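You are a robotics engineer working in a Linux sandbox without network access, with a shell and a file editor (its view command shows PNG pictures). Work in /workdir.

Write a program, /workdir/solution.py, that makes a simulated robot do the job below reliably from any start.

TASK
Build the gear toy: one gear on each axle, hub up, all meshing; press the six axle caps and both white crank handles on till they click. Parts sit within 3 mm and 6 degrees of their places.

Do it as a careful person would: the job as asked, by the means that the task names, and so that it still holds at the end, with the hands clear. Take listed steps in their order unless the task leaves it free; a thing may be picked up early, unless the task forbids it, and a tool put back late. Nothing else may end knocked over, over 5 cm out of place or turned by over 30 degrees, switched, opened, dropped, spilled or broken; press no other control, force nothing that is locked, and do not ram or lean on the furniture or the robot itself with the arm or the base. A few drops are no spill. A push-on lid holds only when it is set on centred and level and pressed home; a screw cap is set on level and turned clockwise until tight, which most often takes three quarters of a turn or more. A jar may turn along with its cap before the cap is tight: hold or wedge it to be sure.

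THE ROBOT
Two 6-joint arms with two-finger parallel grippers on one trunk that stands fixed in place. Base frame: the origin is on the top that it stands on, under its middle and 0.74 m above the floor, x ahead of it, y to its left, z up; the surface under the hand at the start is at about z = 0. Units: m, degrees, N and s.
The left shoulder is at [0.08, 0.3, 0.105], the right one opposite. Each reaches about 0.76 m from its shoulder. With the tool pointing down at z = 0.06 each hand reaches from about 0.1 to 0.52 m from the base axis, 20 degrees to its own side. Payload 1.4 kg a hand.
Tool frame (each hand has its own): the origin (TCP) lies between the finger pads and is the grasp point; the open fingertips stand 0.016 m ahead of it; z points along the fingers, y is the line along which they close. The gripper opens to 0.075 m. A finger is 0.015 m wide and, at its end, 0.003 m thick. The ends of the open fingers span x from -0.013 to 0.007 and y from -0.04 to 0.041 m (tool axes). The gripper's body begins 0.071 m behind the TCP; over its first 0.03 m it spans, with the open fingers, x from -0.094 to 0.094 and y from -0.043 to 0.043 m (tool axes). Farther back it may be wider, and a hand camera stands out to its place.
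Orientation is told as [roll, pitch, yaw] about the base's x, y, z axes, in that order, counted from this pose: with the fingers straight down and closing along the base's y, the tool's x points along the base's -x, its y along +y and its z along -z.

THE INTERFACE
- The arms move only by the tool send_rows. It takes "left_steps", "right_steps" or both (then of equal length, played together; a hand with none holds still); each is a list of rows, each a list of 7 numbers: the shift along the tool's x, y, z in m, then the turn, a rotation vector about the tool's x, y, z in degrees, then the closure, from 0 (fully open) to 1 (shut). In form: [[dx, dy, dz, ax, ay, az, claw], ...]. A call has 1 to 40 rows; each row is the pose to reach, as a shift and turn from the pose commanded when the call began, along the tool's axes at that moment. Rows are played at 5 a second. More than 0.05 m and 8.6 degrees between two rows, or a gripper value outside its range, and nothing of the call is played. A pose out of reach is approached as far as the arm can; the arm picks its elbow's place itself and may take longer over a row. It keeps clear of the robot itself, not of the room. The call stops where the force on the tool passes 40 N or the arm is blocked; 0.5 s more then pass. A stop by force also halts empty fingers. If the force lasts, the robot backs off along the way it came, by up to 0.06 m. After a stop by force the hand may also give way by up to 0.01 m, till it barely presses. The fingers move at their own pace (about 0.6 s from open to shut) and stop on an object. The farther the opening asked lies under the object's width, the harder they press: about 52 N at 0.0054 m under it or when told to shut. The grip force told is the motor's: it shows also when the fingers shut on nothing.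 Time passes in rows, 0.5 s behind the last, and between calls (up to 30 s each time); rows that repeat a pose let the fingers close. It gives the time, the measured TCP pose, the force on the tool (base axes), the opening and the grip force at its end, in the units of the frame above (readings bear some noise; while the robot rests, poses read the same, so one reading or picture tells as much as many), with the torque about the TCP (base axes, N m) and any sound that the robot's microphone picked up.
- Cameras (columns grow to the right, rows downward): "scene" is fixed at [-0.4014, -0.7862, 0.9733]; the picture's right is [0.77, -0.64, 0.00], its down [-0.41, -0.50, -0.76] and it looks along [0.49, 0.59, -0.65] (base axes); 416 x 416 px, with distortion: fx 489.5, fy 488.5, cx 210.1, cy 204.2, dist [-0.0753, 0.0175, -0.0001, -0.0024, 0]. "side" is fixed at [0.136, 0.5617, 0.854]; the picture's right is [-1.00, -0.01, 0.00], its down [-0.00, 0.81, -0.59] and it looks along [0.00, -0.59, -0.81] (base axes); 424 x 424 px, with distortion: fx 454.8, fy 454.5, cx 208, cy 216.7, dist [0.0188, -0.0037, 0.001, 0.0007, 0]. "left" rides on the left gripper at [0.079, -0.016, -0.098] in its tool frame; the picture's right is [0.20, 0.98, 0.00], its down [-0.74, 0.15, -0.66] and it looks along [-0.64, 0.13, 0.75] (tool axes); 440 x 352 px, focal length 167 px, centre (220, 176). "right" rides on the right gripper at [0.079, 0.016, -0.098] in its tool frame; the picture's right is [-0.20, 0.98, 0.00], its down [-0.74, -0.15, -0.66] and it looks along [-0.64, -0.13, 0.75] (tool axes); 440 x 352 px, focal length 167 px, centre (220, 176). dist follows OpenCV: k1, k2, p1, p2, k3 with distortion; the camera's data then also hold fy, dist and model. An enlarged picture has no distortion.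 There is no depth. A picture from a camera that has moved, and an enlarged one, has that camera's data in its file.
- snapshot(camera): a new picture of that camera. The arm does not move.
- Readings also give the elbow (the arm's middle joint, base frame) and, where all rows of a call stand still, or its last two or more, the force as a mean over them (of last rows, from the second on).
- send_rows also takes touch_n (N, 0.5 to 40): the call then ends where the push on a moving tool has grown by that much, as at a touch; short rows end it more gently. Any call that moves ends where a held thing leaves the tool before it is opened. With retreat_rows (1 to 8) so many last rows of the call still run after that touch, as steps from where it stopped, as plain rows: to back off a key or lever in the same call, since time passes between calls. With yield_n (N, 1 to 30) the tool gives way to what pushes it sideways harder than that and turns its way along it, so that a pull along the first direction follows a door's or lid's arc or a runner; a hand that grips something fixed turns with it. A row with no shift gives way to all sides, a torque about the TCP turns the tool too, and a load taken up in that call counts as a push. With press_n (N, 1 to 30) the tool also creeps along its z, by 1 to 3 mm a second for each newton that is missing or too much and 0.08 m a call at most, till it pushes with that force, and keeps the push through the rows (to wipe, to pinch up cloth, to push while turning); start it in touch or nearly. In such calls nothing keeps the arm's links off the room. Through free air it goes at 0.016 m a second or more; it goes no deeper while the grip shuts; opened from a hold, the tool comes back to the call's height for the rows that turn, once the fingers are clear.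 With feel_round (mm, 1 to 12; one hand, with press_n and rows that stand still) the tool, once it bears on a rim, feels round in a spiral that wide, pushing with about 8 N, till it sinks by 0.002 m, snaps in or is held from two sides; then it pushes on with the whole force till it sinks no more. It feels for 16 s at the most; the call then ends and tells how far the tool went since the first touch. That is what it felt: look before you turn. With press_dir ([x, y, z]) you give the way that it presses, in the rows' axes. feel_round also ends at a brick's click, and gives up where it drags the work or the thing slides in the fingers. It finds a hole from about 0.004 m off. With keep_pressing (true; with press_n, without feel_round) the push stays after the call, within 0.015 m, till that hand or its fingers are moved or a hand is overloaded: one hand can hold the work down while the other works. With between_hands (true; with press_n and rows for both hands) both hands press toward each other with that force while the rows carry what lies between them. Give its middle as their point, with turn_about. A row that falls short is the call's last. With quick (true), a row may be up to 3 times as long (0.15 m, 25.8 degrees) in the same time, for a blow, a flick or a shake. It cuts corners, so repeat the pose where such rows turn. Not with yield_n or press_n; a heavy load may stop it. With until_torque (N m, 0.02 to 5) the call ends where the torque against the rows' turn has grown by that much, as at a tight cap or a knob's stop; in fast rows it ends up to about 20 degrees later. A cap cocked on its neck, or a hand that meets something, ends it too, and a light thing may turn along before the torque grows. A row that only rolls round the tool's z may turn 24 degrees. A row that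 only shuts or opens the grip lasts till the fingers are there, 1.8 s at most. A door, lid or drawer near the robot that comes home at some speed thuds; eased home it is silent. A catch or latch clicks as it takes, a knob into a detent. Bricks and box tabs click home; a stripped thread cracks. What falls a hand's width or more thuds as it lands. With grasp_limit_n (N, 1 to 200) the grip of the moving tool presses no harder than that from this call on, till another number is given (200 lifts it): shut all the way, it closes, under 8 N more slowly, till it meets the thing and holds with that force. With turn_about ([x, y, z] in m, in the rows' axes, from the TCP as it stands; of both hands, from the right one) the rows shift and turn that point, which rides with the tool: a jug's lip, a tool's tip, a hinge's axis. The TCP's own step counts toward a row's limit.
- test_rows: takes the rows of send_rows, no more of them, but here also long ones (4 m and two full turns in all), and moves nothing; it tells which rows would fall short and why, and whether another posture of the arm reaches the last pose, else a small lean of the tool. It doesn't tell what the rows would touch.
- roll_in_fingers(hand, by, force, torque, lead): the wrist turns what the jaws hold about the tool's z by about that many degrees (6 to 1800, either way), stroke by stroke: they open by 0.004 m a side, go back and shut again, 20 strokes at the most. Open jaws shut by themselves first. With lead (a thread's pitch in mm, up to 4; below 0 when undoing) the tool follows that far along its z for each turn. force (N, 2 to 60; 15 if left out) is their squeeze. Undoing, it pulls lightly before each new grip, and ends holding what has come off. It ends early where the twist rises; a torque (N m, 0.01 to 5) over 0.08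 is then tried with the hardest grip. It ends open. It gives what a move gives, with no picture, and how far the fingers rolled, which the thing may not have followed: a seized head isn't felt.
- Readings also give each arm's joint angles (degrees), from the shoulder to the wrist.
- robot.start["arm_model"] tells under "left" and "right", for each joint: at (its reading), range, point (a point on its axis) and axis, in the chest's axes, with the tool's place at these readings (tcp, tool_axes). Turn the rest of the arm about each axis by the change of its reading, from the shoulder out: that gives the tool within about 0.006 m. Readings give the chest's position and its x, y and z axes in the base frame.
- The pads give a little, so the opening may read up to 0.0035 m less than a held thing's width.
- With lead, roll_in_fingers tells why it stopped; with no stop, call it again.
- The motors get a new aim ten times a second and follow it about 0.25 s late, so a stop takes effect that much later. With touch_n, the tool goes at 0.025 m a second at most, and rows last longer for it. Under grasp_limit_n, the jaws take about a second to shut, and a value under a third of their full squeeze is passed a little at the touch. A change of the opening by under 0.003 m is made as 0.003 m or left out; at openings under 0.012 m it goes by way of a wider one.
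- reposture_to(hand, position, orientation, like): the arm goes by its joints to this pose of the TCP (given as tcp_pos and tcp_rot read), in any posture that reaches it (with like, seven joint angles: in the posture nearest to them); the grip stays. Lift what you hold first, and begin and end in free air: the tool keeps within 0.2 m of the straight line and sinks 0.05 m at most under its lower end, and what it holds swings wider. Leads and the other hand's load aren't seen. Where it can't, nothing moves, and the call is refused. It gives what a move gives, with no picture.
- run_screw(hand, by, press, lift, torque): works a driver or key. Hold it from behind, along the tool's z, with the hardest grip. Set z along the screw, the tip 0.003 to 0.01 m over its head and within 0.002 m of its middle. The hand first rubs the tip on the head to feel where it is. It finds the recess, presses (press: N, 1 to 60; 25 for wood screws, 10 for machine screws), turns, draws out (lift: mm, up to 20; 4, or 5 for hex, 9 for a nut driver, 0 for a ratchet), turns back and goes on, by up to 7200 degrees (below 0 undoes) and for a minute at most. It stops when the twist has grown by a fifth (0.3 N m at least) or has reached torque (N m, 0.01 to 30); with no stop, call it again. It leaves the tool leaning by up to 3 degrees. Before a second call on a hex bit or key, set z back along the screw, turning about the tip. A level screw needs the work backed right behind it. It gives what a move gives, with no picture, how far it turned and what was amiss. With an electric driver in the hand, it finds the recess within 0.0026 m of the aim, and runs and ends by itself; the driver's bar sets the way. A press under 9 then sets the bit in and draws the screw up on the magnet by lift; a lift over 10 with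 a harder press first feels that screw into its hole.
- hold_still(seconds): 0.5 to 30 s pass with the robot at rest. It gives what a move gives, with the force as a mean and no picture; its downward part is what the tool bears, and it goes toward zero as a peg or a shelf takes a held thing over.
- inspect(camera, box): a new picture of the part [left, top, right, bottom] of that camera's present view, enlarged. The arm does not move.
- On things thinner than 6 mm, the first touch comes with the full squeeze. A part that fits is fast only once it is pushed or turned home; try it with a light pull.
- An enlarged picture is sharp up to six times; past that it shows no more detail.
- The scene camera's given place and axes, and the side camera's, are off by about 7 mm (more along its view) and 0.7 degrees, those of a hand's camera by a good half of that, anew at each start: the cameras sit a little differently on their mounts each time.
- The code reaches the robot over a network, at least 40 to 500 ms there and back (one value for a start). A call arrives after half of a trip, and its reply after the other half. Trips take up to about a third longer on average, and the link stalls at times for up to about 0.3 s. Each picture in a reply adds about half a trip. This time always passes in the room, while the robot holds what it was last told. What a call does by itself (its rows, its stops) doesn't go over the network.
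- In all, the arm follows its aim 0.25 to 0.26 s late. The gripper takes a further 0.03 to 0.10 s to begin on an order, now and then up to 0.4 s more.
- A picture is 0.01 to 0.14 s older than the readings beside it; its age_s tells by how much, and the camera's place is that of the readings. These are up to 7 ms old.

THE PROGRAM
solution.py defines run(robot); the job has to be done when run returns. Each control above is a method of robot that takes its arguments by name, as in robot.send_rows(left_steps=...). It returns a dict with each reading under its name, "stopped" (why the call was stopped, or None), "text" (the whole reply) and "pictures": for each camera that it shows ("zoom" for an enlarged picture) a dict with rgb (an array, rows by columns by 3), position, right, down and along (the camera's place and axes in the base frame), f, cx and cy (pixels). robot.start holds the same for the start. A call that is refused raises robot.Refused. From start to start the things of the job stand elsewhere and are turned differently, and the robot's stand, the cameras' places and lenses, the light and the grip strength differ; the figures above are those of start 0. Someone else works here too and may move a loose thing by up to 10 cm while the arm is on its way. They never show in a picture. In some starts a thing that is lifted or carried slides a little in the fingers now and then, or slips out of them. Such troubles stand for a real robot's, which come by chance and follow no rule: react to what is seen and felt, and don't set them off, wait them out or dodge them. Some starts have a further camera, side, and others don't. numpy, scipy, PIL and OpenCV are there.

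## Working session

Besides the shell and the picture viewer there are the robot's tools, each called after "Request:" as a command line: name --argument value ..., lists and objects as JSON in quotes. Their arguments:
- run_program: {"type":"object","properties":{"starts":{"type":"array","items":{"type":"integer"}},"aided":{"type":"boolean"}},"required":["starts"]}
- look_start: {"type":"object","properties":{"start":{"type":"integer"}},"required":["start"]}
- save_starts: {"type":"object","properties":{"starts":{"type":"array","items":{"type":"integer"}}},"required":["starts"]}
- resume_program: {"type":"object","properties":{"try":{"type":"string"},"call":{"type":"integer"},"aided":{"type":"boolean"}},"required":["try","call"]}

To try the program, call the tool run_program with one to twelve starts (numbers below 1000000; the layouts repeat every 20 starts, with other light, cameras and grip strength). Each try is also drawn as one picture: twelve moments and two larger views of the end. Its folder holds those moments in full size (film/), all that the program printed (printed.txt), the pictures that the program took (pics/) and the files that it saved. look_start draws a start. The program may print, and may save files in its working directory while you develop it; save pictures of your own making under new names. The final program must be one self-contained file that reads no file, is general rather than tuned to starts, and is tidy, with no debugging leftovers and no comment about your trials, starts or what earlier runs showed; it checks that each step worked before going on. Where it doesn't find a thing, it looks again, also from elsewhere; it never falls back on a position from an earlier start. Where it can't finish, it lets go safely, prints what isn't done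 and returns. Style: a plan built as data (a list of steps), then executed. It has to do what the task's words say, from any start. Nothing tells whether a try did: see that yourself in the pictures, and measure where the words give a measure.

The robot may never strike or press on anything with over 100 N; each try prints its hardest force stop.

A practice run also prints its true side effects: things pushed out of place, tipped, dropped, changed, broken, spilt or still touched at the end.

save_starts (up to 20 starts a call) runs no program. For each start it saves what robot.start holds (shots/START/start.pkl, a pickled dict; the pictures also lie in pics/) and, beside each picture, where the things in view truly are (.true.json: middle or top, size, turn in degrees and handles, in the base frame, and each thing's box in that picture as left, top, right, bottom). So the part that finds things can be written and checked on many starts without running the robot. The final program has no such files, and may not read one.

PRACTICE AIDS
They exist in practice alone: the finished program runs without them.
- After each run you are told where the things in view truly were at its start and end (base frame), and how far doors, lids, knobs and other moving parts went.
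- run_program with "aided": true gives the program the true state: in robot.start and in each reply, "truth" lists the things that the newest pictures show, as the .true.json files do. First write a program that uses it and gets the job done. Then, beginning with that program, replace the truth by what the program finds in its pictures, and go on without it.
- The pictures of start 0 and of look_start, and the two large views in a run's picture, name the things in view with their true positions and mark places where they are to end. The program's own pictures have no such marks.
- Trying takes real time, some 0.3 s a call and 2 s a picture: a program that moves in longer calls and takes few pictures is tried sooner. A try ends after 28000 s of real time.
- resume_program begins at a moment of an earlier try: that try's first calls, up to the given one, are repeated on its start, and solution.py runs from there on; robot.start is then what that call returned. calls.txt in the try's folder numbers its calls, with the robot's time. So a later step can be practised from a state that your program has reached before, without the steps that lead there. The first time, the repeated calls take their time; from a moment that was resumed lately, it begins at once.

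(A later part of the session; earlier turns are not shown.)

```bash
cd /workdir; cat src/g_find.py src/h_bench.py src/i_plan.py
```

```text
# ---------------------------------------------------------------- finding things in pictures

BENCH_LOW, BENCH_HIGH = (-0.06, -0.68), (0.76, 0.68)


def bench_plan(view, height):
    """The view from above, cut down to the part of the bench that it shows."""
    border = np.array(list(itertools.product(*(np.linspace(0, side, 5) for side in view.size))))
    seen = view.on_plane(border, height)[:, :2]
    low, high = np.maximum(seen.min(0), BENCH_LOW), np.minimum(seen.max(0), BENCH_HIGH)
    return Plan(view, height, low, np.maximum(high, low + 0.02))


def base_guesses(marks):
    """Poses of the base that put axles on the most marks. A mark is a point and the axles it may belong to."""
    guesses = []
    for (a, firsts), (b, seconds) in itertools.permutations(marks, 2):
        for i, j in itertools.product(firsts, seconds):
            scale = np.linalg.norm((b - a)[:2]) / max(np.linalg.norm(AXLES[j] - AXLES[i]), 1e-9)
            if i < j and 0.7 < scale < 1.4:
                R = rot(Z * (heading(b - a) - heading(AXLES[j] - AXLES[i])))
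                places = a + scale * (AXLES - AXLES[i]) @ R.T
                misses = [np.linalg.norm((places[list(mine)] - p)[:, :2], axis=1).min() for p, mine in marks]
                middle = (a + b) / 2 - R @ (AXLES[i] + AXLES[j]) / 2
                guesses.append((np.exp(-(np.array(misses) / 0.012) ** 2).sum(), pose(R, [*middle[:2], BOARD_LEVEL])))
    distinct = []
    for _, T in sorted(guesses, key=lambda guess: -guess[0]):
        if len(distinct) < 12 and all(np.abs(apply(T, AXLES) - apply(other, AXLES)).max() > 0.02 for other in distinct):
            distinct.append(T)
    return distinct


def brass_places(view):
    plan = bench_plan(view, BOARD_LEVEL + 6 * MM)
    brass = BRASS.share_in(plan.hsv)
    return plan.peaks(plan.mean(brass, 0, 7 * MM) - plan.mean(brass, 11 * MM, 17 * MM), 0.2, 0.028, 10)


def likely_places(kind, plan):
    """Where the middle of such a part may be."""
    colour = kind.colour.share_in(plan.hsv)
    if kind.teeth:
        score = plan.mean(colour, 0, 0.7 * kind.radius) - plan.mean(colour, 1.25 * kind.radius, 1.6 * kind.radius)
        return plan.peaks(plan.mean(score, 0, 0.4 * kind.radius), 0.4, 1.5 * kind.radius, 3)
    if kind is HANDLE:
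        return plan.peaks(plan.mean(colour, 0, 20 * MM) - 1.5 * plan.mean(colour, 32 * MM, 42 * MM), 0.12, 0.025, 5)
    return plan.peaks(plan.roundness(kind.radius - 0.5 * MM) * (plan.mean(colour, 0, 7 * MM) > 0.6), 0.4, 0.014, 8)


def resting_turns(kind):
    """The ways in which such a part may lie."""
    if kind.teeth:
        leanings = [np.eye(3)] + [rot(level(azimuth) * 17 * DEG) for azimuth in np.arange(8) * np.pi / 4]
        return [R @ rot(Z * 2 * np.pi * k / 5 / kind.teeth) for R in leanings for k in range(5)]
    tilts = {0: 1, 75: 24, 89: 24, 104: 24} if kind is HANDLE else {0: 1, 20: 6, 40: 10, 90: 14, 113: 14, 160: 6, 180: 1}
    return [rot(Z * 2 * np.pi * k / count) @ rot(Y * tilt * DEG) for tilt, count in tilts.items() for k in range(count)]


def reaches_for(view, point, error):
    """Search widths in pixels that narrow down from an error in m."""
    widest = np.clip(error * view.f / np.linalg.norm(point - view.eye), 4, 40)
    return np.geomspace(widest, 3, 2 + int(np.log(widest / 3) / 0.5))


def recognise(kind, view, point, error, others=(), turns=None, tries=4, floor=None):
    """The best pose for such a part with its middle within the error of the point.

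    Given the height of the floor that the part rests on, the point only tells the line of sight to it.
    """
    resolution, doubt = kind.size / 65, spread((8, 8, 6), 15)
    edges = EdgeMap(view, point, 0.7 * kind.size + error, resolution)
    sight, trials = unit(point - view.eye), []
    for R in resting_turns(kind) if turns is None else turns:
        rise = 0 if floor is None else floor + R[2, 2] * kind.height / 2 - (kind.outline @ R[2]).min() - point[2]
        middle = point + sight * rise / min(sight[2], -0.4)
        T = pose(R, middle - R[:, 2] * kind.height / 2)
        score, shift = edges.best_shift(kind.shape, T, error, others)
        ray = edges.view.rays(edges.view.project(middle)[0] + shift)
        normal = Z if ray[2] < -0.4 else sight
        trials.append((score, shifted(T, view.eye + ray * ((middle - view.eye) @ normal) / (ray @ normal) - middle)))
    reaches = reaches_for(view, point, 3.5 * resolution)
    likeliest = {0, len(trials) - 1, *np.argsort([-score for score, _ in trials])[:tries]}
    fits = [fit(kind.shape, trials[k][1], [view], doubt, reaches, others) for k in likeliest]
    best = max(fits, key=merit).pose
    best = with_pin_found(kind, best, view, others) if kind.crank else best
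    return fit(kind.shape, best, [view], doubt, (6, 4, 3), others)


def with_pin_found(kind, T, view, others=()):
    """The gear's pose, turned by whole teeth if the picture shows its crank pin elsewhere."""
    def evidence(k):
        place = T @ pose(rot(Z * 2 * np.pi * k / kind.teeth))
        seen = trace(PIN_SHAPE, place, view, [(HUB_SHAPE, place), *others])
        if not len(seen.index):
            return 0.0
        offsets, clear = view.edges_across(seen.pixels, seen.normals, 3)
        brass = view.shows_colour(apply(place, [(*PIN_AT, z) for z in (15, 17, 19, 21)] * np.full(3, MM)), BRASS)
        return ((clear * np.exp(-0.5 * (offsets / 1.5) ** 2)).max(1) - 0.45 + 0.3 * brass) @ seen.weights

    return T @ pose(rot(Z * 2 * np.pi * max(range(kind.teeth), key=evidence) / kind.teeth))


def laid_flat(found, view, others):
    """A handle's slant is hard to see: it is taken to lie flat unless that fits clearly worse."""
    if abs(found.axis[2]) > 0.35:
        return found
    R = rot_between(found.axis, unit(unit(found.axis * [1, 1, 0]) + Z * 0.025))
    flat = fit(HANDLE.shape, turned(found.pose, R, HANDLE.middle(found.pose)), [view], spread(6, (0.05, 0.05, 15)), (9, 6, 4, 3), others)
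    note("  flat", found.share, merit(found), found.axis[2], flat.share, merit(flat), flat.axis[2], level=2)  #dev
    return flat if merit(flat) > 0.85 * merit(found) else found


def is_convincing(kind, found, view, leniency=0.0):
    """Whether the picture has the part's edges all round, and its plain colour between them."""
    middle, outline = kind.middle(found.pose), apply(found.pose, kind.outline)
    whole = view.uncovered().shows(view.project(outline)[0]).mean() > (0.5 if kind.teeth else 0.85)
    if not whole or found.share < 0.54 - leniency or found.weakest < 0.12 - leniency / 2 or found.support < 12:
        return False
    plain = kind.teeth or view.busyness(middle + 0.7 * (outline - middle)) < 0.28
    colour = SHADED_WHITE if kind is HANDLE else kind.colour
    return plain and view.shows_colour(middle + 0.5 * (outline - middle), colour) > 0.5


def find_mat(views):
    """The mat's pose: first where a darker rectangle of its size fits best, then by its edges."""
    total, count = 0, 0
    for view in views:
        plan = Plan(view, MAT_TOP, BENCH_LOW, BENCH_HIGH)
        shade = cv2.GaussianBlur(np.log(plan.hsv[..., 2] + 0.03), (0, 0), 1.5)
        shown = cv2.erode(np.uint8(plan.shown), None, iterations=4)
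        total, count = total + np.clip(np.gradient(shade), -0.04, 0.04) * shown, count + shown
    slopes = np.float32(total / np.maximum(count, 1))
    points, normals, _ = closed_outline(rounded_rectangle(*MAT_SIZE), 3)
    trials = []
    for R in (rot(Z * yaw) for yaw in np.arange(-12, 13, 1.5) * DEG):
        cells = np.round(points @ R[:2, :2].T * MM / Plan.STEP).astype(int)
        reach = np.abs(cells).max(0)
        score = 0
        for slope, weights in zip(slopes, (normals @ R[:2, :2].T).T):
            kernel = np.zeros(2 * reach + 1, np.float32)
            kernel[tuple((cells + reach).T)] = weights
            score = score + cv2.filter2D(slope, -1, kernel, borderType=cv2.BORDER_CONSTANT)
        trials.append((score.max(), pose(R, plan.points[np.unravel_index(score.argmax(), score.shape)])))
    return fit(MAT_SHAPE, max(trials, key=lambda trial: trial[0])[1], views, spread((5, 5, 1), (0.2, 0.2, 1)), (8, 5, 3))


# ---------------------------------------------------------------- what is where

@dataclass(frozen=True)
class Step:
    """A part of this kind is to sit on this axle, or on the crank pin of this axle's gear."""
    kind: Kind
    axle: int

    def __str__(self):
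        return f"{self.kind.name} at axle {self.axle + 1}"


@dataclass(eq=False)
class Part:
    kind: Kind
    pose: np.ndarray
    tries: int = 0  # how often a hand has come for it in vain

    @property
    def middle(self):
        return self.kind.middle(self.pose)

    @property
    def outline(self):
        return apply(self.pose, self.kind.outline)

    def prisms(self):
        return [(self.pose @ pose(p=(x, y, 0)), 0, 0, *sizes) for x, y, *sizes in self.kind.bodies]


def slab(T, size):
    """The prism that reaches down from a rounded rectangle."""
    length, width, radius = np.array(size) * MM
    return T, length / 2 - radius, width / 2 - radius, radius, -1, 0


class Solids:
    """Prisms with rounded corners: (pose, half length, half width, radius, bottom, top)."""

    def __init__(self, prisms):
        self.prisms = prisms
        self.frames = np.float32([inverse(prism[0])[:3] for prism in prisms])
        self.sizes = np.float32([prism[1:] for prism in prisms]).T[..., None]
        self.tops = np.array([prism[0][2, 3] + prism[5] for prism in prisms])

    def distances(self, points):
        """From each prism to each point; negative inside."""
        x, y, z = np.moveaxis(self.frames @ np.float32(np.c_[points, np.ones(len(points))].T), 1, 0)
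        half_x, half_y, radius, bottom, top = self.sizes

        def corner(a, b):
            return np.sqrt(np.maximum(a, 0) ** 2 + np.maximum(b, 0) ** 2) + np.minimum(np.maximum(a, b), 0)

        return corner(corner(np.abs(x) - half_x, np.abs(y) - half_y) - radius, np.maximum(bottom - z, z - top))

    def near(self, point, reach):
        return Solids([prism for prism, distance in zip(self.prisms, self.distances([point])[:, 0]) if distance < reach])


class Bench:
    """The toy, the mat and the loose parts, as last seen."""

    POLE_RADIUS, SHOULDER_RADIUS = 0.055, 0.055

    def __init__(self, arms):
        self.arms = arms
        self.base = self.mat = None
        self.loose = []
        self.mounted = {}  # each finished step, and its part's pose on the base

    # -- the toy

    def toy_shape(self):
        shape = Shape().add(BASE_SHAPE, np.zeros(3))
        for axle in AXLES:
            shape.add(AXLE_SHAPE, axle)
        for step, T in self.mounted.items():
            if step.kind.teeth:
                shape.add(HUB_SHAPE, T[:3, 3]).solid(step.kind.radius / MM, 0, WASHER_TOP + DISC_TOP, T[:2, 3] / MM)
            else:
                shape.add(step.kind.shape, T[:3, 3])
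        return shape

    def neighbours(self, axle):
        return [step for step in self.mounted if step.kind.teeth and abs(step.axle - axle) == 1]

    def bearing_on(self, step):
        """The mounted gears whose turn the step's seat depends on."""
        return self.neighbours(step.axle) if step.kind.teeth else [Step(TRAIN[step.axle], step.axle)] * (step.kind is HANDLE)

    def seat(self, step):
        """The pose in which the step's part belongs. A gear has its teeth in the gaps of its neighbour."""
        axle = AXLES[step.axle]
        if step.kind is CAP:
            return self.base @ pose(p=axle + Z * CAP_SEAT * MM)
        if step.kind is HANDLE:
            return self.base @ self.mounted[Step(TRAIN[step.axle], step.axle)] @ pose(p=np.r_[PIN_AT, HANDLE_SEAT] * MM)
        yaw = 0.0
        for other in self.neighbours(step.axle):
            line = heading(axle - AXLES[other.axle])
            phase = (heading(self.mounted[other][:3, 0]) - line) * other.kind.teeth
            yaw = line + np.pi + (np.pi - wrapped(phase)) / step.kind.teeth
        return self.base @ pose(rot(Z * yaw), axle + Z * WASHER_TOP * MM)

    def mounted_parts(self):
        return [Part(step.kind, self.base @ T) for step, T in self.mounted.items()]

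    # -- what is in the way

    def floors(self):
        """The table, the mat and the board."""
        slabs = [(np.eye(4), (4000, 4000, 0)), (self.mat, MAT_SIZE), (self.base, BOARD_SIZE)]
        return [slab(T, size) for T, size in slabs if T is not None]

    def things(self, without=None):
        prisms = self.floors()
        if self.base is not None:
            prisms += [(self.base @ pose(p=axle), 0, 0, AXLE_RADIUS * MM, 0, AXLE_TOP * MM) for axle in AXLES]
        for part in self.loose + self.mounted_parts():
            prisms += part.prisms() if part is not without else []
        return prisms

    def obstacles(self, without=None):
        """The things, and the robot's trunk and shoulders."""
        shoulders = [(pose(p=arm.linkage.foot), 0, 0, self.SHOULDER_RADIUS, -1, 0.09) for arm in self.arms]
        return self.things(without) + shoulders + [(np.eye(4), 0, 0, self.POLE_RADIUS, 0, 1)]

    def screens(self, point, without=None):
        """What may hide a thing at the point."""
        parts = [part for part in self.loose if part is not without and np.linalg.norm(part.middle - point) < 0.1]
        return [(part.kind.shape, part.pose) for part in parts] + [(self.toy_shape(), self.base)]

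    def resting(self, part):
        """The part, moved up or down till it touches what it lies on."""
        floors = Solids([(T, half_x - 3 * MM, half_y - 3 * MM, *rest) for T, half_x, half_y, *rest in self.floors()])
        lifts, outline = np.arange(-7, 18, 0.25) * MM, part.outline
        lift = next((lift for lift in lifts if floors.distances(outline + Z * lift).min() > -0.3 * MM), 0.0)
        return Part(part.kind, shifted(part.pose, Z * lift * (lift > lifts[0])))

    def way_out(self, part):
        """How far a part has to go straight up to be free: off an axle, if it hangs on one."""
        tips = apply(self.base, AXLES + Z * AXLE_TOP * MM)
        near = np.linalg.norm((tips - part.middle)[:, :2], axis=1) < part.kind.size / 2 + 5 * MM
        return max([15 * MM, *(tips[near, 2] - part.outline[:, 2].min() + 8 * MM)])

    def surface_point(self, view, point, height):
        """Where the line of sight to a point comes within this height of a surface."""
        ray = unit(point - view.eye)
        line = view.eye + ray * ((np.arange(45, -1, -1) * MM + height - view.eye[2]) / min(ray[2], -0.1))[:, None]
        discs = [part.prisms()[0] for part in self.mounted_parts() if part.kind.teeth]
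        return line[np.argmax(Solids(self.floors() + discs).distances(line - Z * height).min(0) < 0.5 * MM)]


# ---------------------------------------------------------------- choosing grasps and routes

RELAY_COST = 4.0
REST = (-15, 0.25, 0.16, 12)  # where an idle hand waits: degrees toward the other arm, reach, height and tilt
OPENINGS = ((8 * MM, 0.0), (4.5 * MM, 1.0))  # the play between the open fingers and the part, and its cost


@dataclass
class Grasp:
    cost: float = np.inf
    arm: Arm = None
    tool: np.ndarray = None
    gap: float = OPEN
    site: object = None


@functools.cache
def gripper_model(gap):
    """Points of the gripper, and the room that each needs: the more, the farther it is from the fingertips."""
    points = gripper_points(gap)
    return points, 0.05 * np.maximum(np.linalg.norm(points - FINGERTIP, axis=1) - 0.025, 0)


@functools.cache
def holds_for(kind):
    """Tool poses in the part's frame that differ by more than a turn under which the part looks the same."""
    best, lowest, farthest = kind.grip
    phases = np.linspace(0, 2 * np.pi / kind.teeth, 36 // kind.teeth, endpoint=False) if kind.teeth else [0.0]
    holds = []
    for tilt in (np.arange(-30, 50, 7.5) if kind.teeth else np.arange(-180, 180, 7.5)) * DEG:
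        R, along, across = rot(-Y * tilt) @ TOOL_DOWN, np.cos(tilt), max(abs(np.sin(tilt)), 1e-3)
        passing = min(farthest, (kind.width / 2 - FINGERTIP_HALF_WIDTH * abs(along)) / across)
        height = max(best, lowest + passing * along + FINGERTIP_HALF_WIDTH * across)
        for level_of_pads in (height, 14 * MM) if kind is HANDLE and across > 0.85 else (height,):
            holds += list(axis_turns(phases) @ pose(R, Z * level_of_pads - R @ (FINGERTIP - Z * passing)))
    for closing in () if kind.teeth else (Z, -Z):
        R = np.c_[np.cross(closing, -X), closing, -X]
        holds.append(pose(R, Z * kind.height / 2 - R @ (FINGERTIP + np.array([3.5, 0, -5]) * MM)))
    return holds


@functools.cache
def spins_for(kind):
    return axis_turns(np.linspace(0, 2 * np.pi, kind.teeth or 36, endpoint=False))


def squared(kind, T):
    """The same pose of a round part, with its y axis level."""
    if kind.teeth:
        return T
    across = unit(np.cross(Z, T[:3, 2])) if abs(T[2, 2]) < 0.99 else unit(np.cross(T[:3, 2], X))
    return pose(np.c_[np.cross(across, T[:3, 2]), across, T[:3, 2]], T[:3, 3])


def posture_costs(arm, tools, rise):
    """How awkward these tool poses are for the arm, which also has to hover above them."""
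    q = arm.joints(tools)
    margin = np.minimum(arm.linkage.margin(q), arm.linkage.margin(arm.joints(shifted(tools, Z * rise))))
    tilt = np.arctan2(-tools[:, 2, 0], -tools[:, 2, 2])
    costs = (np.exp(-np.maximum(margin, 0) / (6 * DEG)) * 2 + ((tilt - 5 * DEG) / (30 * DEG)) ** 2
             + (q[:, 4] / (50 * DEG)) ** 2 + (q[:, 5] / (120 * DEG)) ** 2)
    for T, cost in arm.shunned:
        alike = np.einsum("nij,ij->n", tools[:, :3, :3], T[:3, :3]) > 1 + 2 * np.cos(14 * DEG)
        costs[alike & (np.linalg.norm(tools[:, :3, 3] - T[:3, 3], axis=1) < 0.025)] += cost
    wrist = (tools[:, :3, 3] - 0.17 * tools[:, :3, 2] - 0.044 * tools[:, :3, 0])[:, None, :2]
    links = wrist + (arm.linkage.foot[:2] - wrist) * np.linspace(0, 0.8, 9)[:, None]
    clear = np.linalg.norm(links, axis=2).min(1) > Bench.POLE_RADIUS + 0.045
    clear &= np.linalg.norm(tools[:, :2, 3] - arm.around_shoulder(*REST[:2], 0)[:2] * [1, -1], axis=1) > 0.17
    return np.where((margin > 3 * DEG) & clear & (tools[:, 2, 2] < -0.4), costs, np.inf)


class Site:
    """A pose of a part at which it is to be taken or left, with what stands around it."""

    def __init__(self, part, obstacles, seat=False):
        self.kind, self.pose, self.seat = part.kind, squared(part.kind, part.pose), seat
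        self.solids = Solids(obstacles).near(part.middle, 0.22)
        self.beside = self.solids.tops > part.outline[:, 2].min() + 2.5 * MM
        self.rise = 0.045 if part.kind.teeth else 0.025

    def crowding(self, tool, gap):
        """The cost of coming close to things. As a last resort a finger may nudge what stands beside the part."""
        points, room = gripper_model(gap)
        clearances = (self.solids.distances(apply(tool, points)) - room).min(1)
        if (clearances < np.where(self.beside, -4 * MM, -0.8 * MM)).any():
            return np.inf
        return 3 * (np.maximum(1 - clearances[self.beside] / (4 * MM), 0) ** 2).sum() + 8 * (clearances.min() < -0.8 * MM)

    def awkwardness(self, arm, tools, places):
        """At a seat, a slanted wrist is too soft to press, and a crank pin has to stay within reach."""
        costs = posture_costs(arm, tools, self.rise) * (1.5 if self.seat else 0.7)
        if self.seat and not self.kind.teeth:
            costs += np.maximum(np.arccos(np.clip(-tools[:, 2, 2], -1, 1)) / (6 * DEG) - 4, 0) ** 2
        if self.seat and self.kind.crank:
            pins = places @ np.r_[PIN_AT, 0, 1 / MM] * MM
            reach = np.hypot(pins[:, 0] - arm.linkage.foot[0], np.abs(pins[:, 1]) - abs(arm.linkage.foot[1]))
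            costs += (np.maximum(reach, 0.45) - max(reach.min(), 0.45)) / 0.015
        return costs

    def grasp(self, arm, hold, near=None, spare=0.0):
        """The best grasp with this hold, if possible near some joint angles. It may end so much too high."""
        places = self.pose @ spins_for(self.kind)
        tools = places @ hold
        costs, best = self.awkwardness(arm, tools, places), Grasp()
        if near is not None:
            costs += np.minimum(np.abs(arm.joints(tools) - near).max(1) / (10 * DEG), 1.5)
        for k, (play, extra) in itertools.product(np.argsort(costs)[:14], OPENINGS):
            if costs[k] + extra + 0.25 < best.cost:
                gap = self.kind.width_in(hold) + play
                cost = costs[k] + extra + self.crowding(shifted(tools[k], Z * spare), gap)
                best = Grasp(cost, arm, tools[k], gap, self) if cost < best.cost else best
        return best

    def costs(self, arms):
        """For each arm and hold, the cost of its best grasp."""
        return np.array([[self.grasp(arm, hold).cost for hold in holds_for(self.kind)] for arm in arms])


def cheapest(options):
    """Of these grasps, each with what it costs afterward, the best."""
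    return min(options, key=lambda option: option[0].cost + option[1], default=[Grasp()])[0]


def pick_site(bench, part):
    part_at_rest = bench.resting(part)
    return Site(part_at_rest, bench.obstacles(without=part) + part_at_rest.prisms())


def seat_site(bench, step):
    return Site(Part(step.kind, bench.seat(step)), bench.obstacles(), seat=True)


def free_spots(bench, part, count=7):
    """Roomy places, far apart. Those on the mat come first, where the parts show best."""
    radius = part.kind.size / 2
    grid = np.array(list(itertools.product(np.arange(0.12, 0.55, 0.012), np.arange(-0.3, 0.3, 0.012), [0.0])))
    solids = Solids(bench.obstacles(without=part))
    to_mat = solids.distances(grid)[1]
    grid[to_mat < 0, 2] = MAT_TOP
    room = solids.distances(grid + Z * 5 * MM)[2:].min(0)
    edge = np.abs(Solids([(*bench.floors()[1][:4], -1, 1)]).distances(grid)[0])
    score = np.minimum(np.minimum(room - radius, 0.05), 3 * (edge - radius)) - 0.03 * np.hypot(grid[:, 0] - 0.3, grid[:, 1])
    score += 0.04 * (to_mat < 0)
    score[(room < radius + 8 * MM) | (edge < radius + 3 * MM)] = -np.inf
    spots = []
    while len(spots) < count and np.isfinite(score.max()):
        spots.append(grid[score.argmax()])
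        score[np.linalg.norm(grid - spots[-1], axis=1) < 0.09] = -np.inf
    return spots


def site_at(bench, part, spot, R):
    """The site where the part, turned like this, touches a spot."""
    kind = part.kind
    there = Part(kind, pose(R, spot - R[:, 2] * [1, 1, 0] * kind.height / 2 - Z * (kind.outline @ R[2]).min()))
    return Site(there, bench.obstacles(without=part) + (there.prisms()[:1] if kind.teeth else []))


def layovers(bench, part):
    """Ways to put a part down for a new grasp: the site where it is let go, and the one where it comes to lie."""
    tilts = [(0, 0)]
    if part.pose[2, 2] < 0.5:
        tilts += {HANDLE: [(89, 89)], CAP: [(32, 0), (110, 110)]}.get(part.kind, [])
    found = []
    for spot, (left_at, lies_at) in itertools.product(free_spots(bench, part), tilts):
        for azimuth in np.linspace(0, 2 * np.pi, 8 if left_at else 1, endpoint=False):
            left = site_at(bench, part, spot, rot(Z * azimuth) @ rot(Y * left_at * DEG))
            found.append((left, left if left_at == lies_at else site_at(bench, part, spot, rot(Y * lies_at * DEG))))
    return found


@dataclass
class Route:
    """Which part an arm is to take, and where it may leave it."""
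    part: Part
    arm: Arm
    onward: np.ndarray  # for each hold, the cost of the way from there
    stops: list  # the seat and the layovers, each with the cost of the way from there


def best_route(bench, parts, step):
    """The cheapest way to get one of these parts to the step's seat; None if there is none."""
    seat = seat_site(bench, step)
    stops, seating = [(seat, 0.0)], seat.costs(bench.arms)
    picking = {part: pick_site(bench, part).costs(bench.arms) + part.tries for part in parts}
    part, onward = min(parts, key=lambda p: (picking[p] + seating).min()), seating
    handiest = min(parts, key=lambda p: picking[p].min() - 3 * p.pose[2, 2])
    if (picking[part] + seating).min() > RELAY_COST + picking[handiest].min() + seating.min() + 0.5:
        ways = layovers(bench, handiest)
        tables = {site: site.costs(bench.arms) for site in set(itertools.chain(*ways))}
        leaving, taking = (np.array([tables[way[k]] for way in ways]).reshape(-1, *seating.shape) for k in range(2))
        for _ in range(3):
            remaining = (taking + onward).min((1, 2)) + RELAY_COST
            onward = np.minimum(seating, (leaving + remaining[:, None, None]).min(0, initial=np.inf))
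        stops += [(way[0], cost) for way, cost in zip(ways, remaining) if np.isfinite(cost)]
        part = min(parts, key=lambda p: (picking[p] + (onward if p is handiest else seating)).min())
        onward = onward if part is handiest else seating
    costs = (picking[part] + onward).min(1)
    note("route", step, costs, "direct", (picking[part] + seating).min(1), "from", part.middle / MM, part.pose[:3, 2])  #dev
    return Route(part, bench.arms[costs.argmin()], onward[costs.argmin()], stops) if np.isfinite(costs.min()) else None
```

```bash
cd /workdir; cat src/j_scout.py
```

```text
# ---------------------------------------------------------------- getting about and looking

LIFT = -np.eye(6)[1]  # the turn of the shoulder that raises the hand
# Where the hand goes to search the bench: degrees toward the other arm, reach, height and tilt.
LOOKOUTS = [(-12, 0.40, 0.19, 16), (35, 0.40, 0.17, 16), (62, 0.30, 0.14, 5), (72, 0.21, 0.13, 0),
            (25, 0.22, 0.135, 0), (-20, 0.24, 0.15, 3)]
FURTHER_LOOKOUTS = [(50, 0.46, 0.17, 30), (12, 0.47, 0.17, 30), (10, 0.33, 0.15, 5), (45, 0.29, 0.14, 0), (-32, 0.36, 0.2, 15)]
LOOKOUT_PLAY = (5, 0.015, 0.008, 4)


def in_sight(distance):
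    """The point of the tool's frame that lies so far in front of the camera, clear of the fingers."""
    return np.array([0.079 - 0.25 * distance, 0, 0.96 * distance - 0.098])


class Scout:
    """Moves the arms over the bench and keeps the picture of it up to date."""

    def __init__(self, bench):
        self.bench, self.arms = bench, bench.arms
        self.busy = None  # the arm that is not at rest
        self.unfound = {}  # of each kind, how many parts the last search left missing
        self.chance = np.random.default_rng(0)

    # -- getting about

    @staticmethod
    def posture(arm, inward, reach, height, tilt):
        return arm.joints(arm.aimed(arm.around_shoulder(inward, reach, height), tilt * DEG))

    def park(self):
        if self.busy:
            self.travel(self.busy, self.posture(self.busy, *REST))
            self.busy = None

    def engage(self, arm):
        if self.busy is not arm:
            self.park()
        self.busy = arm

    def travel(self, arm, goal):
        """Goes to these joint angles, at a height that clears the toy wherever it stands."""
        self.engage(arm)
        points = gripper_model(round(arm.gap, 3))[0]
        points = np.vstack([points, arm.load.outline]) if arm.load else points
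        top = max([BOARD_LEVEL + AXLE_TOP * MM] + [part.outline[:, 2].max() for part in self.bench.mounted_parts()])
        solids = Solids(self.bench.things() + [slab(pose(p=Z * (top + 5 * MM)), (4000, 4000, 0))])

        def raised(q):
            return next(q + LIFT * lift for lift in np.arange(61) * DEG
                        if apply(arm.place(q + LIFT * lift), points)[:, 2].min() > top + 16 * MM or lift > 1)

        def clear(stations):
            return all(solids.distances(apply(arm.place(q), points)).min() > 10 * MM
                       for a, b in zip(stations, stations[1:])
                       for q in np.linspace(a, b, 2 + int(np.abs((b - a) * [3, 3, 2, 1.5, 1.5, 0.7]).max() / 0.15)))

        ends = np.array([raised(arm.goal), raised(goal)])
        for lift, via in itertools.product(np.arange(0, 36, 3) * DEG, range(3)):
            start, end = ends + LIFT * lift
            stations = [start, start, [start, np.r_[end[0], start[1:]], np.r_[start[0], end[1:]]][via], end, end]
            if clear(stations) and not arm.shortfalls(arm.through(*stations, goal)):
                if arm.adrift:
                    arm.move(start)
                    arm.anchor()
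                arm.move(*stations, goal, pace=0.6 if arm.load else 0.9)
                return
        raise Trouble(f"the {arm.name} arm finds no free way")

    def go_look(self, arm, point):
        """Brings the camera near a point."""
        self.travel(arm, arm.joints(arm.least_tilted(point, range(12, 45, 8), in_sight(0.19))))

    # -- calibration

    def viewpoints(self, arm, point, count):
        """Postures that look at a point and differ as much as they can, in a handy order."""
        choices = []
        for distance, tilt, spin, aside in itertools.product((0.2, 0.25), (0, 12, 25, 38), range(-70, 71, 35), (-0.05, 0.05)):
            T = arm.aimed(point + Y * aside, tilt * DEG, spin * DEG, in_sight(distance))
            if T[2, 3] > 0.105 and arm.linkage.margin(arm.joints(T)) > 4 * DEG:
                choices.append(arm.joints(T))
        chosen = [min(choices, key=lambda q: np.abs(q - arm.q).max())]
        while len(chosen) < min(count, len(choices)):
            chosen.append(max(choices, key=lambda q: np.linalg.norm((q - chosen) * [3, 2, 2, 1, 1.5, 0.6], axis=1).min()))
        tour = [chosen.pop(0)]
        while chosen:
            tour.append(chosen.pop(np.abs(chosen - tour[-1]).max(1).argmin()))
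        return tour

    def sightings_of_base(self, arm):
        """From several postures: the joint angles, and the tool's pose on the base as the camera sees it."""
        sightings = []
        self.locate_base(arm)
        for q in self.viewpoints(arm, self.bench.base[:3, 3], 7):
            arm.move(q)
            view = arm.look()
            found = self.find_base(view)
            if found.share > 0.6:
                views = [view, arm.look(found.position, 2)]
                self.bench.base = fit(self.bench.toy_shape(), found.pose, views, spread(20, 6), (4, 3, 2)).pose
                sightings.append((arm, arm.q, inverse(self.bench.base) @ arm.tool))
            note("  sighting", arm.name, found.share, found.position / MM, heading(found.pose[:3, 0]) / DEG, level=2)  #dev
        return sightings

    def explain(self, sightings):
        """Sets the arms' errors and the base's pose that best explain the sightings. Tells how far off each remains."""
        flat = pose(rot(Z * heading(self.bench.base[:3, 0])), [*self.bench.base[:2, 3], BOARD_LEVEL])
        noise = np.array([0.6 * MM, 0.6 * MM, 0.35 * MM, 0.1 * DEG, 0.1 * DEG, 0.17 * DEG])

        def misses(x):
            for arm, errors in zip(self.arms, x[6:].reshape(2, -1)):
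                arm.set_errors(errors * Arm.ERROR_SPREAD)
            self.bench.base = nudged(flat, x[:6] * [0.1, 0.1, 1.5 * MM, 0.4 * DEG, 0.4 * DEG, 1])
            return np.r_[x, np.ravel([difference(arm.place(q), self.bench.base @ T) / noise for arm, q, T in sightings])]

        unknowns = 6 + 2 * len(Arm.ERROR_SPREAD)
        solution = least_squares(misses, np.zeros(unknowns), loss="soft_l1", f_scale=2.5).x
        return np.sqrt((misses(solution)[unknowns:].reshape(-1, 6) ** 2).mean(1))

    def calibrate(self):
        """Measures where the cameras and hands truly are, with the toy's base as the target."""
        for arm in self.arms:
            arm.anchor()
            for tilt in (12, 25, 0):
                arm.move(self.posture(arm, *REST[:3], tilt))
                if arm.find_mount():
                    break
        for _ in range(3):
            sightings = []
            for arm in self.arms:
                arm.set_errors(np.zeros(len(Arm.ERROR_SPREAD)))
                sightings += self.sightings_of_base(arm)
                self.park()
            misses = self.explain(sightings)
            note("calibration", misses, self.bench.base[:3, 3] / MM, self.bench.base[:3, 2] / DEG)  #dev
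            good = [sighting for sighting, miss in zip(sightings, misses) if miss < 3]
            if min(sum(sighting[0] is arm for sighting in good) for arm in self.arms) >= 5 and len(good) > len(sightings) - 3:
                self.explain(good)
                return
        raise Trouble("the hands' cameras do not agree on where the toy's base is")

    # -- the toy

    def find_base(self, view):
        """The base's pose in a wide view, from its axles and the gears on them."""
        bench, shape = self.bench, self.bench.toy_shape()
        gears = [step for step in bench.mounted if step.kind.teeth]
        marks = [(point, range(len(gears), len(AXLES))) for point in brass_places(view) if len(gears) < len(AXLES) - 1]
        if gears:
            plan = bench_plan(view, BOARD_LEVEL + DISC_TOP * MM)
            marks += [(point, [step.axle]) for step in gears for point in likely_places(step.kind, plan)]

        def best(guesses):
            fits = [fit(shape, guess, [view], spread(20, 6), (24, 16, 10, 6, 4, 3)) for guess in guesses]
            return max(fits, key=lambda found: found.support, default=Fit(np.eye(4)))

        found = best(base_guesses(marks) + ([] if bench.base is None else [bench.base]))
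        guesses = found.pose @ axis_turns([0] if gears else [0, np.pi])
        return max((shaken(shape, best([guess]), [view], spread(20, 6), 9 * MM, 0.7) for guess in guesses), key=merit)

    def locate_base(self, arm):
        """Finds the base wherever it stands."""
        for x, y, distance in ((0.38, 0, 0.27), (0.36, 0.1, 0.27), (0.36, -0.08, 0.24), (0.45, 0, 0.25), (0.3, 0, 0.25)):
            self.travel(arm, arm.joints(arm.aimed(np.array([x, y * arm.side, BOARD_LEVEL]), 24 * DEG, 0, in_sight(distance))))
            view = arm.look()
            found = self.find_base(view)
            note("locate base", found.share, found.support, found.position / MM, heading(found.pose[:3, 0]) / DEG)  #dev
            if found.share > 0.55 and found.support > 60:
                views = [view, arm.look(found.position, 2)]
                self.bench.base = fit(self.bench.toy_shape(), found.pose, views, spread(20, 6), (4, 3, 2)).pose
                return
        raise Trouble("the toy's base is not to be seen")

    def check_base(self, arm, close):
        """Refines the base's pose from where the arm is, with the help of a close view. Gives both views."""
        bench, shape = self.bench, self.bench.toy_shape()
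        views = [arm.look((apply(arm.tool, Z * 0.03) + bench.base[:3, 3]) / 2, 1.6), close]
        doubt = spread((4, 4, 2), (0.5, 0.5, 1))
        found = shaken(shape, fit(shape, bench.base, views[:1], doubt, (14, 9, 6, 4)), views[:1], doubt, 5 * MM, 0.62)
        note("  base", found.share, found.support, difference(found.pose, bench.base) / [MM, MM, MM, DEG, DEG, DEG], level=2)  #dev
        if found.share < 0.5:
            keep("base_lost", views, shape, found.pose)  #dev
            return None
        bench.base = fit(shape, found.pose, views, doubt, (5, 3, 2), anchor=bench.base).pose
        keep("base", views, shape, bench.base)  #dev
        return views

    def check_mounted(self, step, views):
        """Refines the turn of a mounted part, and tells how high above its seat it is; None if it does not show there."""
        bench, kind = self.bench, step.kind
        T = bench.base @ bench.mounted[step]
        others = [(other.kind.shape, bench.base @ place) for other, place in bench.mounted.items() if other != step]
        doubt = spread((0.4, 0.4, 3), (1, 1, 10))
        turns = np.arange(-2, 3) * 2 * np.pi / 5 / kind.teeth if kind.teeth else [0.0]
        found = max((fit(kind.shape, guess, views, doubt, (9, 6, 4, 3), others) for guess in T @ axis_turns(turns)), key=merit)
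        note("  mounted", kind.name, found.share, found.support, difference(found.pose, T) / [MM, MM, MM, DEG, DEG, DEG], level=2)  #dev
        keep("mounted%d" % step.axle, views, kind.shape, found.pose)  #dev
        if found.share < 0.4:
            return None
        yaw = heading((inverse(bench.base) @ found.pose)[:3, 0])
        bench.mounted[step] = pose(rot(Z * yaw), bench.mounted[step][:3, 3])
        return (found.position - T[:3, 3]) @ T[:3, 2]

    def is_seated(self, arm, step):
        """Whether a mounted part shows on its seat, from here or else from farther off."""
        for again in (False, True):
            middle = step.kind.middle(self.bench.base @ self.bench.mounted[step])
            if again:
                self.go_look(arm, middle)
            views = self.check_base(arm, arm.look_closely(middle, 0.55 * step.kind.size + 8 * MM))
            height = self.check_mounted(step, views) if views else None
            if height is not None and height < 2.5 * MM:
                return True
        return False

    # -- loose parts

    def examine(self, arm, kind, point, error, expected=None, leniency=0.0):
        """The pose of such a part near the point, from a close look; None if there is none."""
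        others = self.bench.screens(point, expected)
        turns = resting_turns(kind) + ([expected.pose[:3, :3]] if expected else [])
        view = arm.look_closely(point, 0.55 * kind.size + error)
        found = recognise(kind, view, point, error, others, turns)
        if found.share < 0.3:
            keep("none", [view], kind.shape, found.pose)  #dev
            return None
        middle = kind.middle(found.pose)
        if np.linalg.norm(middle - point) > 4 * MM or found.share < 0.55:
            view = arm.look_closely(middle, 0.6 * kind.size + 4 * MM)
            found = max(fit(kind.shape, found.pose, [view], spread(6, 15), (8, 5, 3), others),
                        recognise(kind, view, middle, 6 * MM, others, turns), key=merit)
        if found.share > 0.42:
            found = shaken(kind.shape, found, [view], spread(6, 15), 2 * MM, 0.66, others)
        found = laid_flat(found, view, others) if kind is HANDLE else found
        keep("examine", [view], kind.shape, found.pose)  #dev
        middle = kind.middle(found.pose)
        leniency = 0.12 if expected and np.linalg.norm((middle - point)[:2]) < 10 * MM else leniency
        note("  examine", kind.name, found.share, found.weakest, middle / MM, found.axis, is_convincing(kind, found, view, leniency), level=2)  #dev
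        return found.pose if is_convincing(kind, found, view, leniency) and not self.is_mounted(kind, middle, view) else None

    def missing(self, kind):
        count = 1 if kind.teeth else len(AXLES) if kind is CAP else sum(gear.crank for gear in GEARS)
        return count - sum(part.kind is kind for part in self.bench.loose + self.bench.mounted_parts())

    def is_mounted(self, kind, point, view):
        """Whether the line of sight to the point meets such a part on the toy."""
        sight = unit(point - view.eye)
        return any(np.linalg.norm(np.cross(part.middle - view.eye, sight)) < 14 * MM
                   for part in self.bench.mounted_parts() if part.kind is kind)

    def is_known(self, kind, point, view):
        return self.is_mounted(kind, point, view) or any(
            np.linalg.norm((part.middle - point) * [1, 1, 0.3]) < (1 if part.kind is kind else 0.6) * max(part.kind.radius, 0.016)
            for part in self.bench.loose + self.bench.mounted_parts())

    def look_around(self, arm, kinds, leniency=0.0):
        """Adds the missing parts that the arm sees from where it is. Gives its views."""
        wide = arm.look()
        views = [arm.look(wide.eye + wide.rays(wide.size * [share, 0.25]), 2) for share in (0.25, 0.5, 0.75)]
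        for view in views:
            plans = {height: bench_plan(view, MAT_TOP + height) for height in (3 * MM, 11 * MM)}
            for kind in kinds:
                height = (12 if kind.teeth else 7) * MM
                for point in likely_places(kind, plans[11 * MM if kind.teeth else 3 * MM]) if self.missing(kind) else ():
                    point = self.bench.surface_point(view, point, height)
                    if not self.missing(kind) or self.is_known(kind, point, view):
                        continue
                    found = recognise(kind, view, point, (10 if kind is CAP else 20) * MM, tries=2, floor=point[2] - height)
                    if not self.is_known(kind, kind.middle(found.pose), view) and is_convincing(kind, found, view, 0.21):
                        T = self.examine(arm, kind, kind.middle(found.pose), 8 * MM, leniency=leniency)
                        if T is not None and not self.is_known(kind, kind.middle(T), view):
                            self.bench.loose.append(Part(kind, T))
                            note("found", kind.name, kind.middle(T) / MM, T[:3, 2])  #dev
        return views

    def survey(self):
        """Finds the mat and all the parts."""
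        views = []
        for arm, lookout in itertools.product(self.arms[::-1], LOOKOUTS):
            self.travel(arm, self.posture(arm, *lookout))
            views += self.look_around(arm, GEARS + [HANDLE, CAP])
        self.unfound = {kind: self.missing(kind) for kind in GEARS + [HANDLE, CAP]}
        mat = find_mat(views)
        note("mat", mat.share, mat.position / MM, heading(mat.pose[:3, 0]) / DEG)  #dev
        self.bench.mat = pose(rot(Z * heading(mat.pose[:3, 0])), [*mat.position[:2], MAT_TOP])

    def tour(self):
        """Postures to search the whole bench from, a little different each time, beginning where the work is."""
        here = (self.busy or self.arms[0]).tool[:3, 3]
        lookouts = [(arm, lookout + self.chance.uniform(-1, 1, 4) * LOOKOUT_PLAY)
                    for arm in self.arms for lookout in LOOKOUTS + FURTHER_LOOKOUTS]
        lookouts.sort(key=lambda pair: (pair[0] is not self.busy, np.linalg.norm(pair[0].around_shoulder(*pair[1][:3]) - here)))
        return [(arm, self.posture(arm, *lookout)) for arm, lookout in lookouts]

    def parts_of(self, kind):
        """The loose parts of a kind. One that has gone missing is looked for near the hand; if none is left, everywhere."""
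        def known():
            return [part for part in self.bench.loose if part.kind is kind]

        def search(arm, q, leniency=0.0):
            with contextlib.suppress(Trouble):
                self.travel(arm, q)
                self.look_around(arm, [kind], leniency)

        if self.missing(kind) > self.unfound.get(kind, 0) and self.busy:
            search(self.busy, self.busy.goal + LIFT * 8 * DEG * (self.busy.tool[2, 3] < 0.15))
        for leniency in (0.0, 0.06, 0.09):
            for arm, q in self.tour():
                if not known():
                    search(arm, q, leniency)
        self.unfound[kind] = self.missing(kind)
        return known()

    def look_anew(self, parts):
        """Forgets these parts, and looks at their places from close by."""
        for part in parts:
            self.bench.loose.remove(part)
            arm = min(self.arms, key=lambda arm: abs(np.linalg.norm(part.middle - arm.linkage.foot) - self.chance.uniform(0.3, 0.45)))
            self.go_look(arm, part.middle)
            self.look_around(arm, [part.kind])

    def check_load(self, arm, doubt=((1, 0.5, 1), (1, 2, 1)), also=None):
        """Measures how the part sits in the fingers. Gives the view, which may also show some point."""
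        kind = arm.load.kind
        if not kind.fills(arm.gap, inverse(arm.load.pose)):
            raise Trouble(f"the {kind.name} is not in the fingers")
        middle = apply(arm.tool, arm.load.middle)
        toward = np.zeros(3) if also is None else unit(also - middle) * 8 * MM
        close = arm.look_closely(middle + toward, 0.55 * kind.size + 2 * MM + np.linalg.norm(toward))
        view, tool = close.uncovered(), arm.tool
        T, others = tool @ arm.load.pose, [(Hulls(finger_pieces(arm.gap)), tool), *self.bench.screens(middle)]
        found = fit(kind.shape, T, [view], spread(*doubt, tool[:3, :3]), (14, 9, 6, 4, 3), others)
        if found.share < 0.55:
            turns = [rot(tool[:3, 1] * angle) @ T[:3, :3] for angle in np.arange(-40, 41, 5) * DEG]
            found = max(found, recognise(kind, view, kind.middle(T), 10 * MM, others, turns), key=merit)
        keep("load", [view], kind.shape, found.pose)  #dev
        note("  load", found.share, found.support, arm.gap / MM, difference(inverse(tool) @ found.pose, arm.load.pose) / [MM, MM, MM, DEG, DEG, DEG], level=2)  #dev
        if found.share < 0.35:
            raise Trouble(f"the {kind.name} does not show in the fingers")
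        arm.load.pose = inverse(tool) @ found.pose
        return close
```

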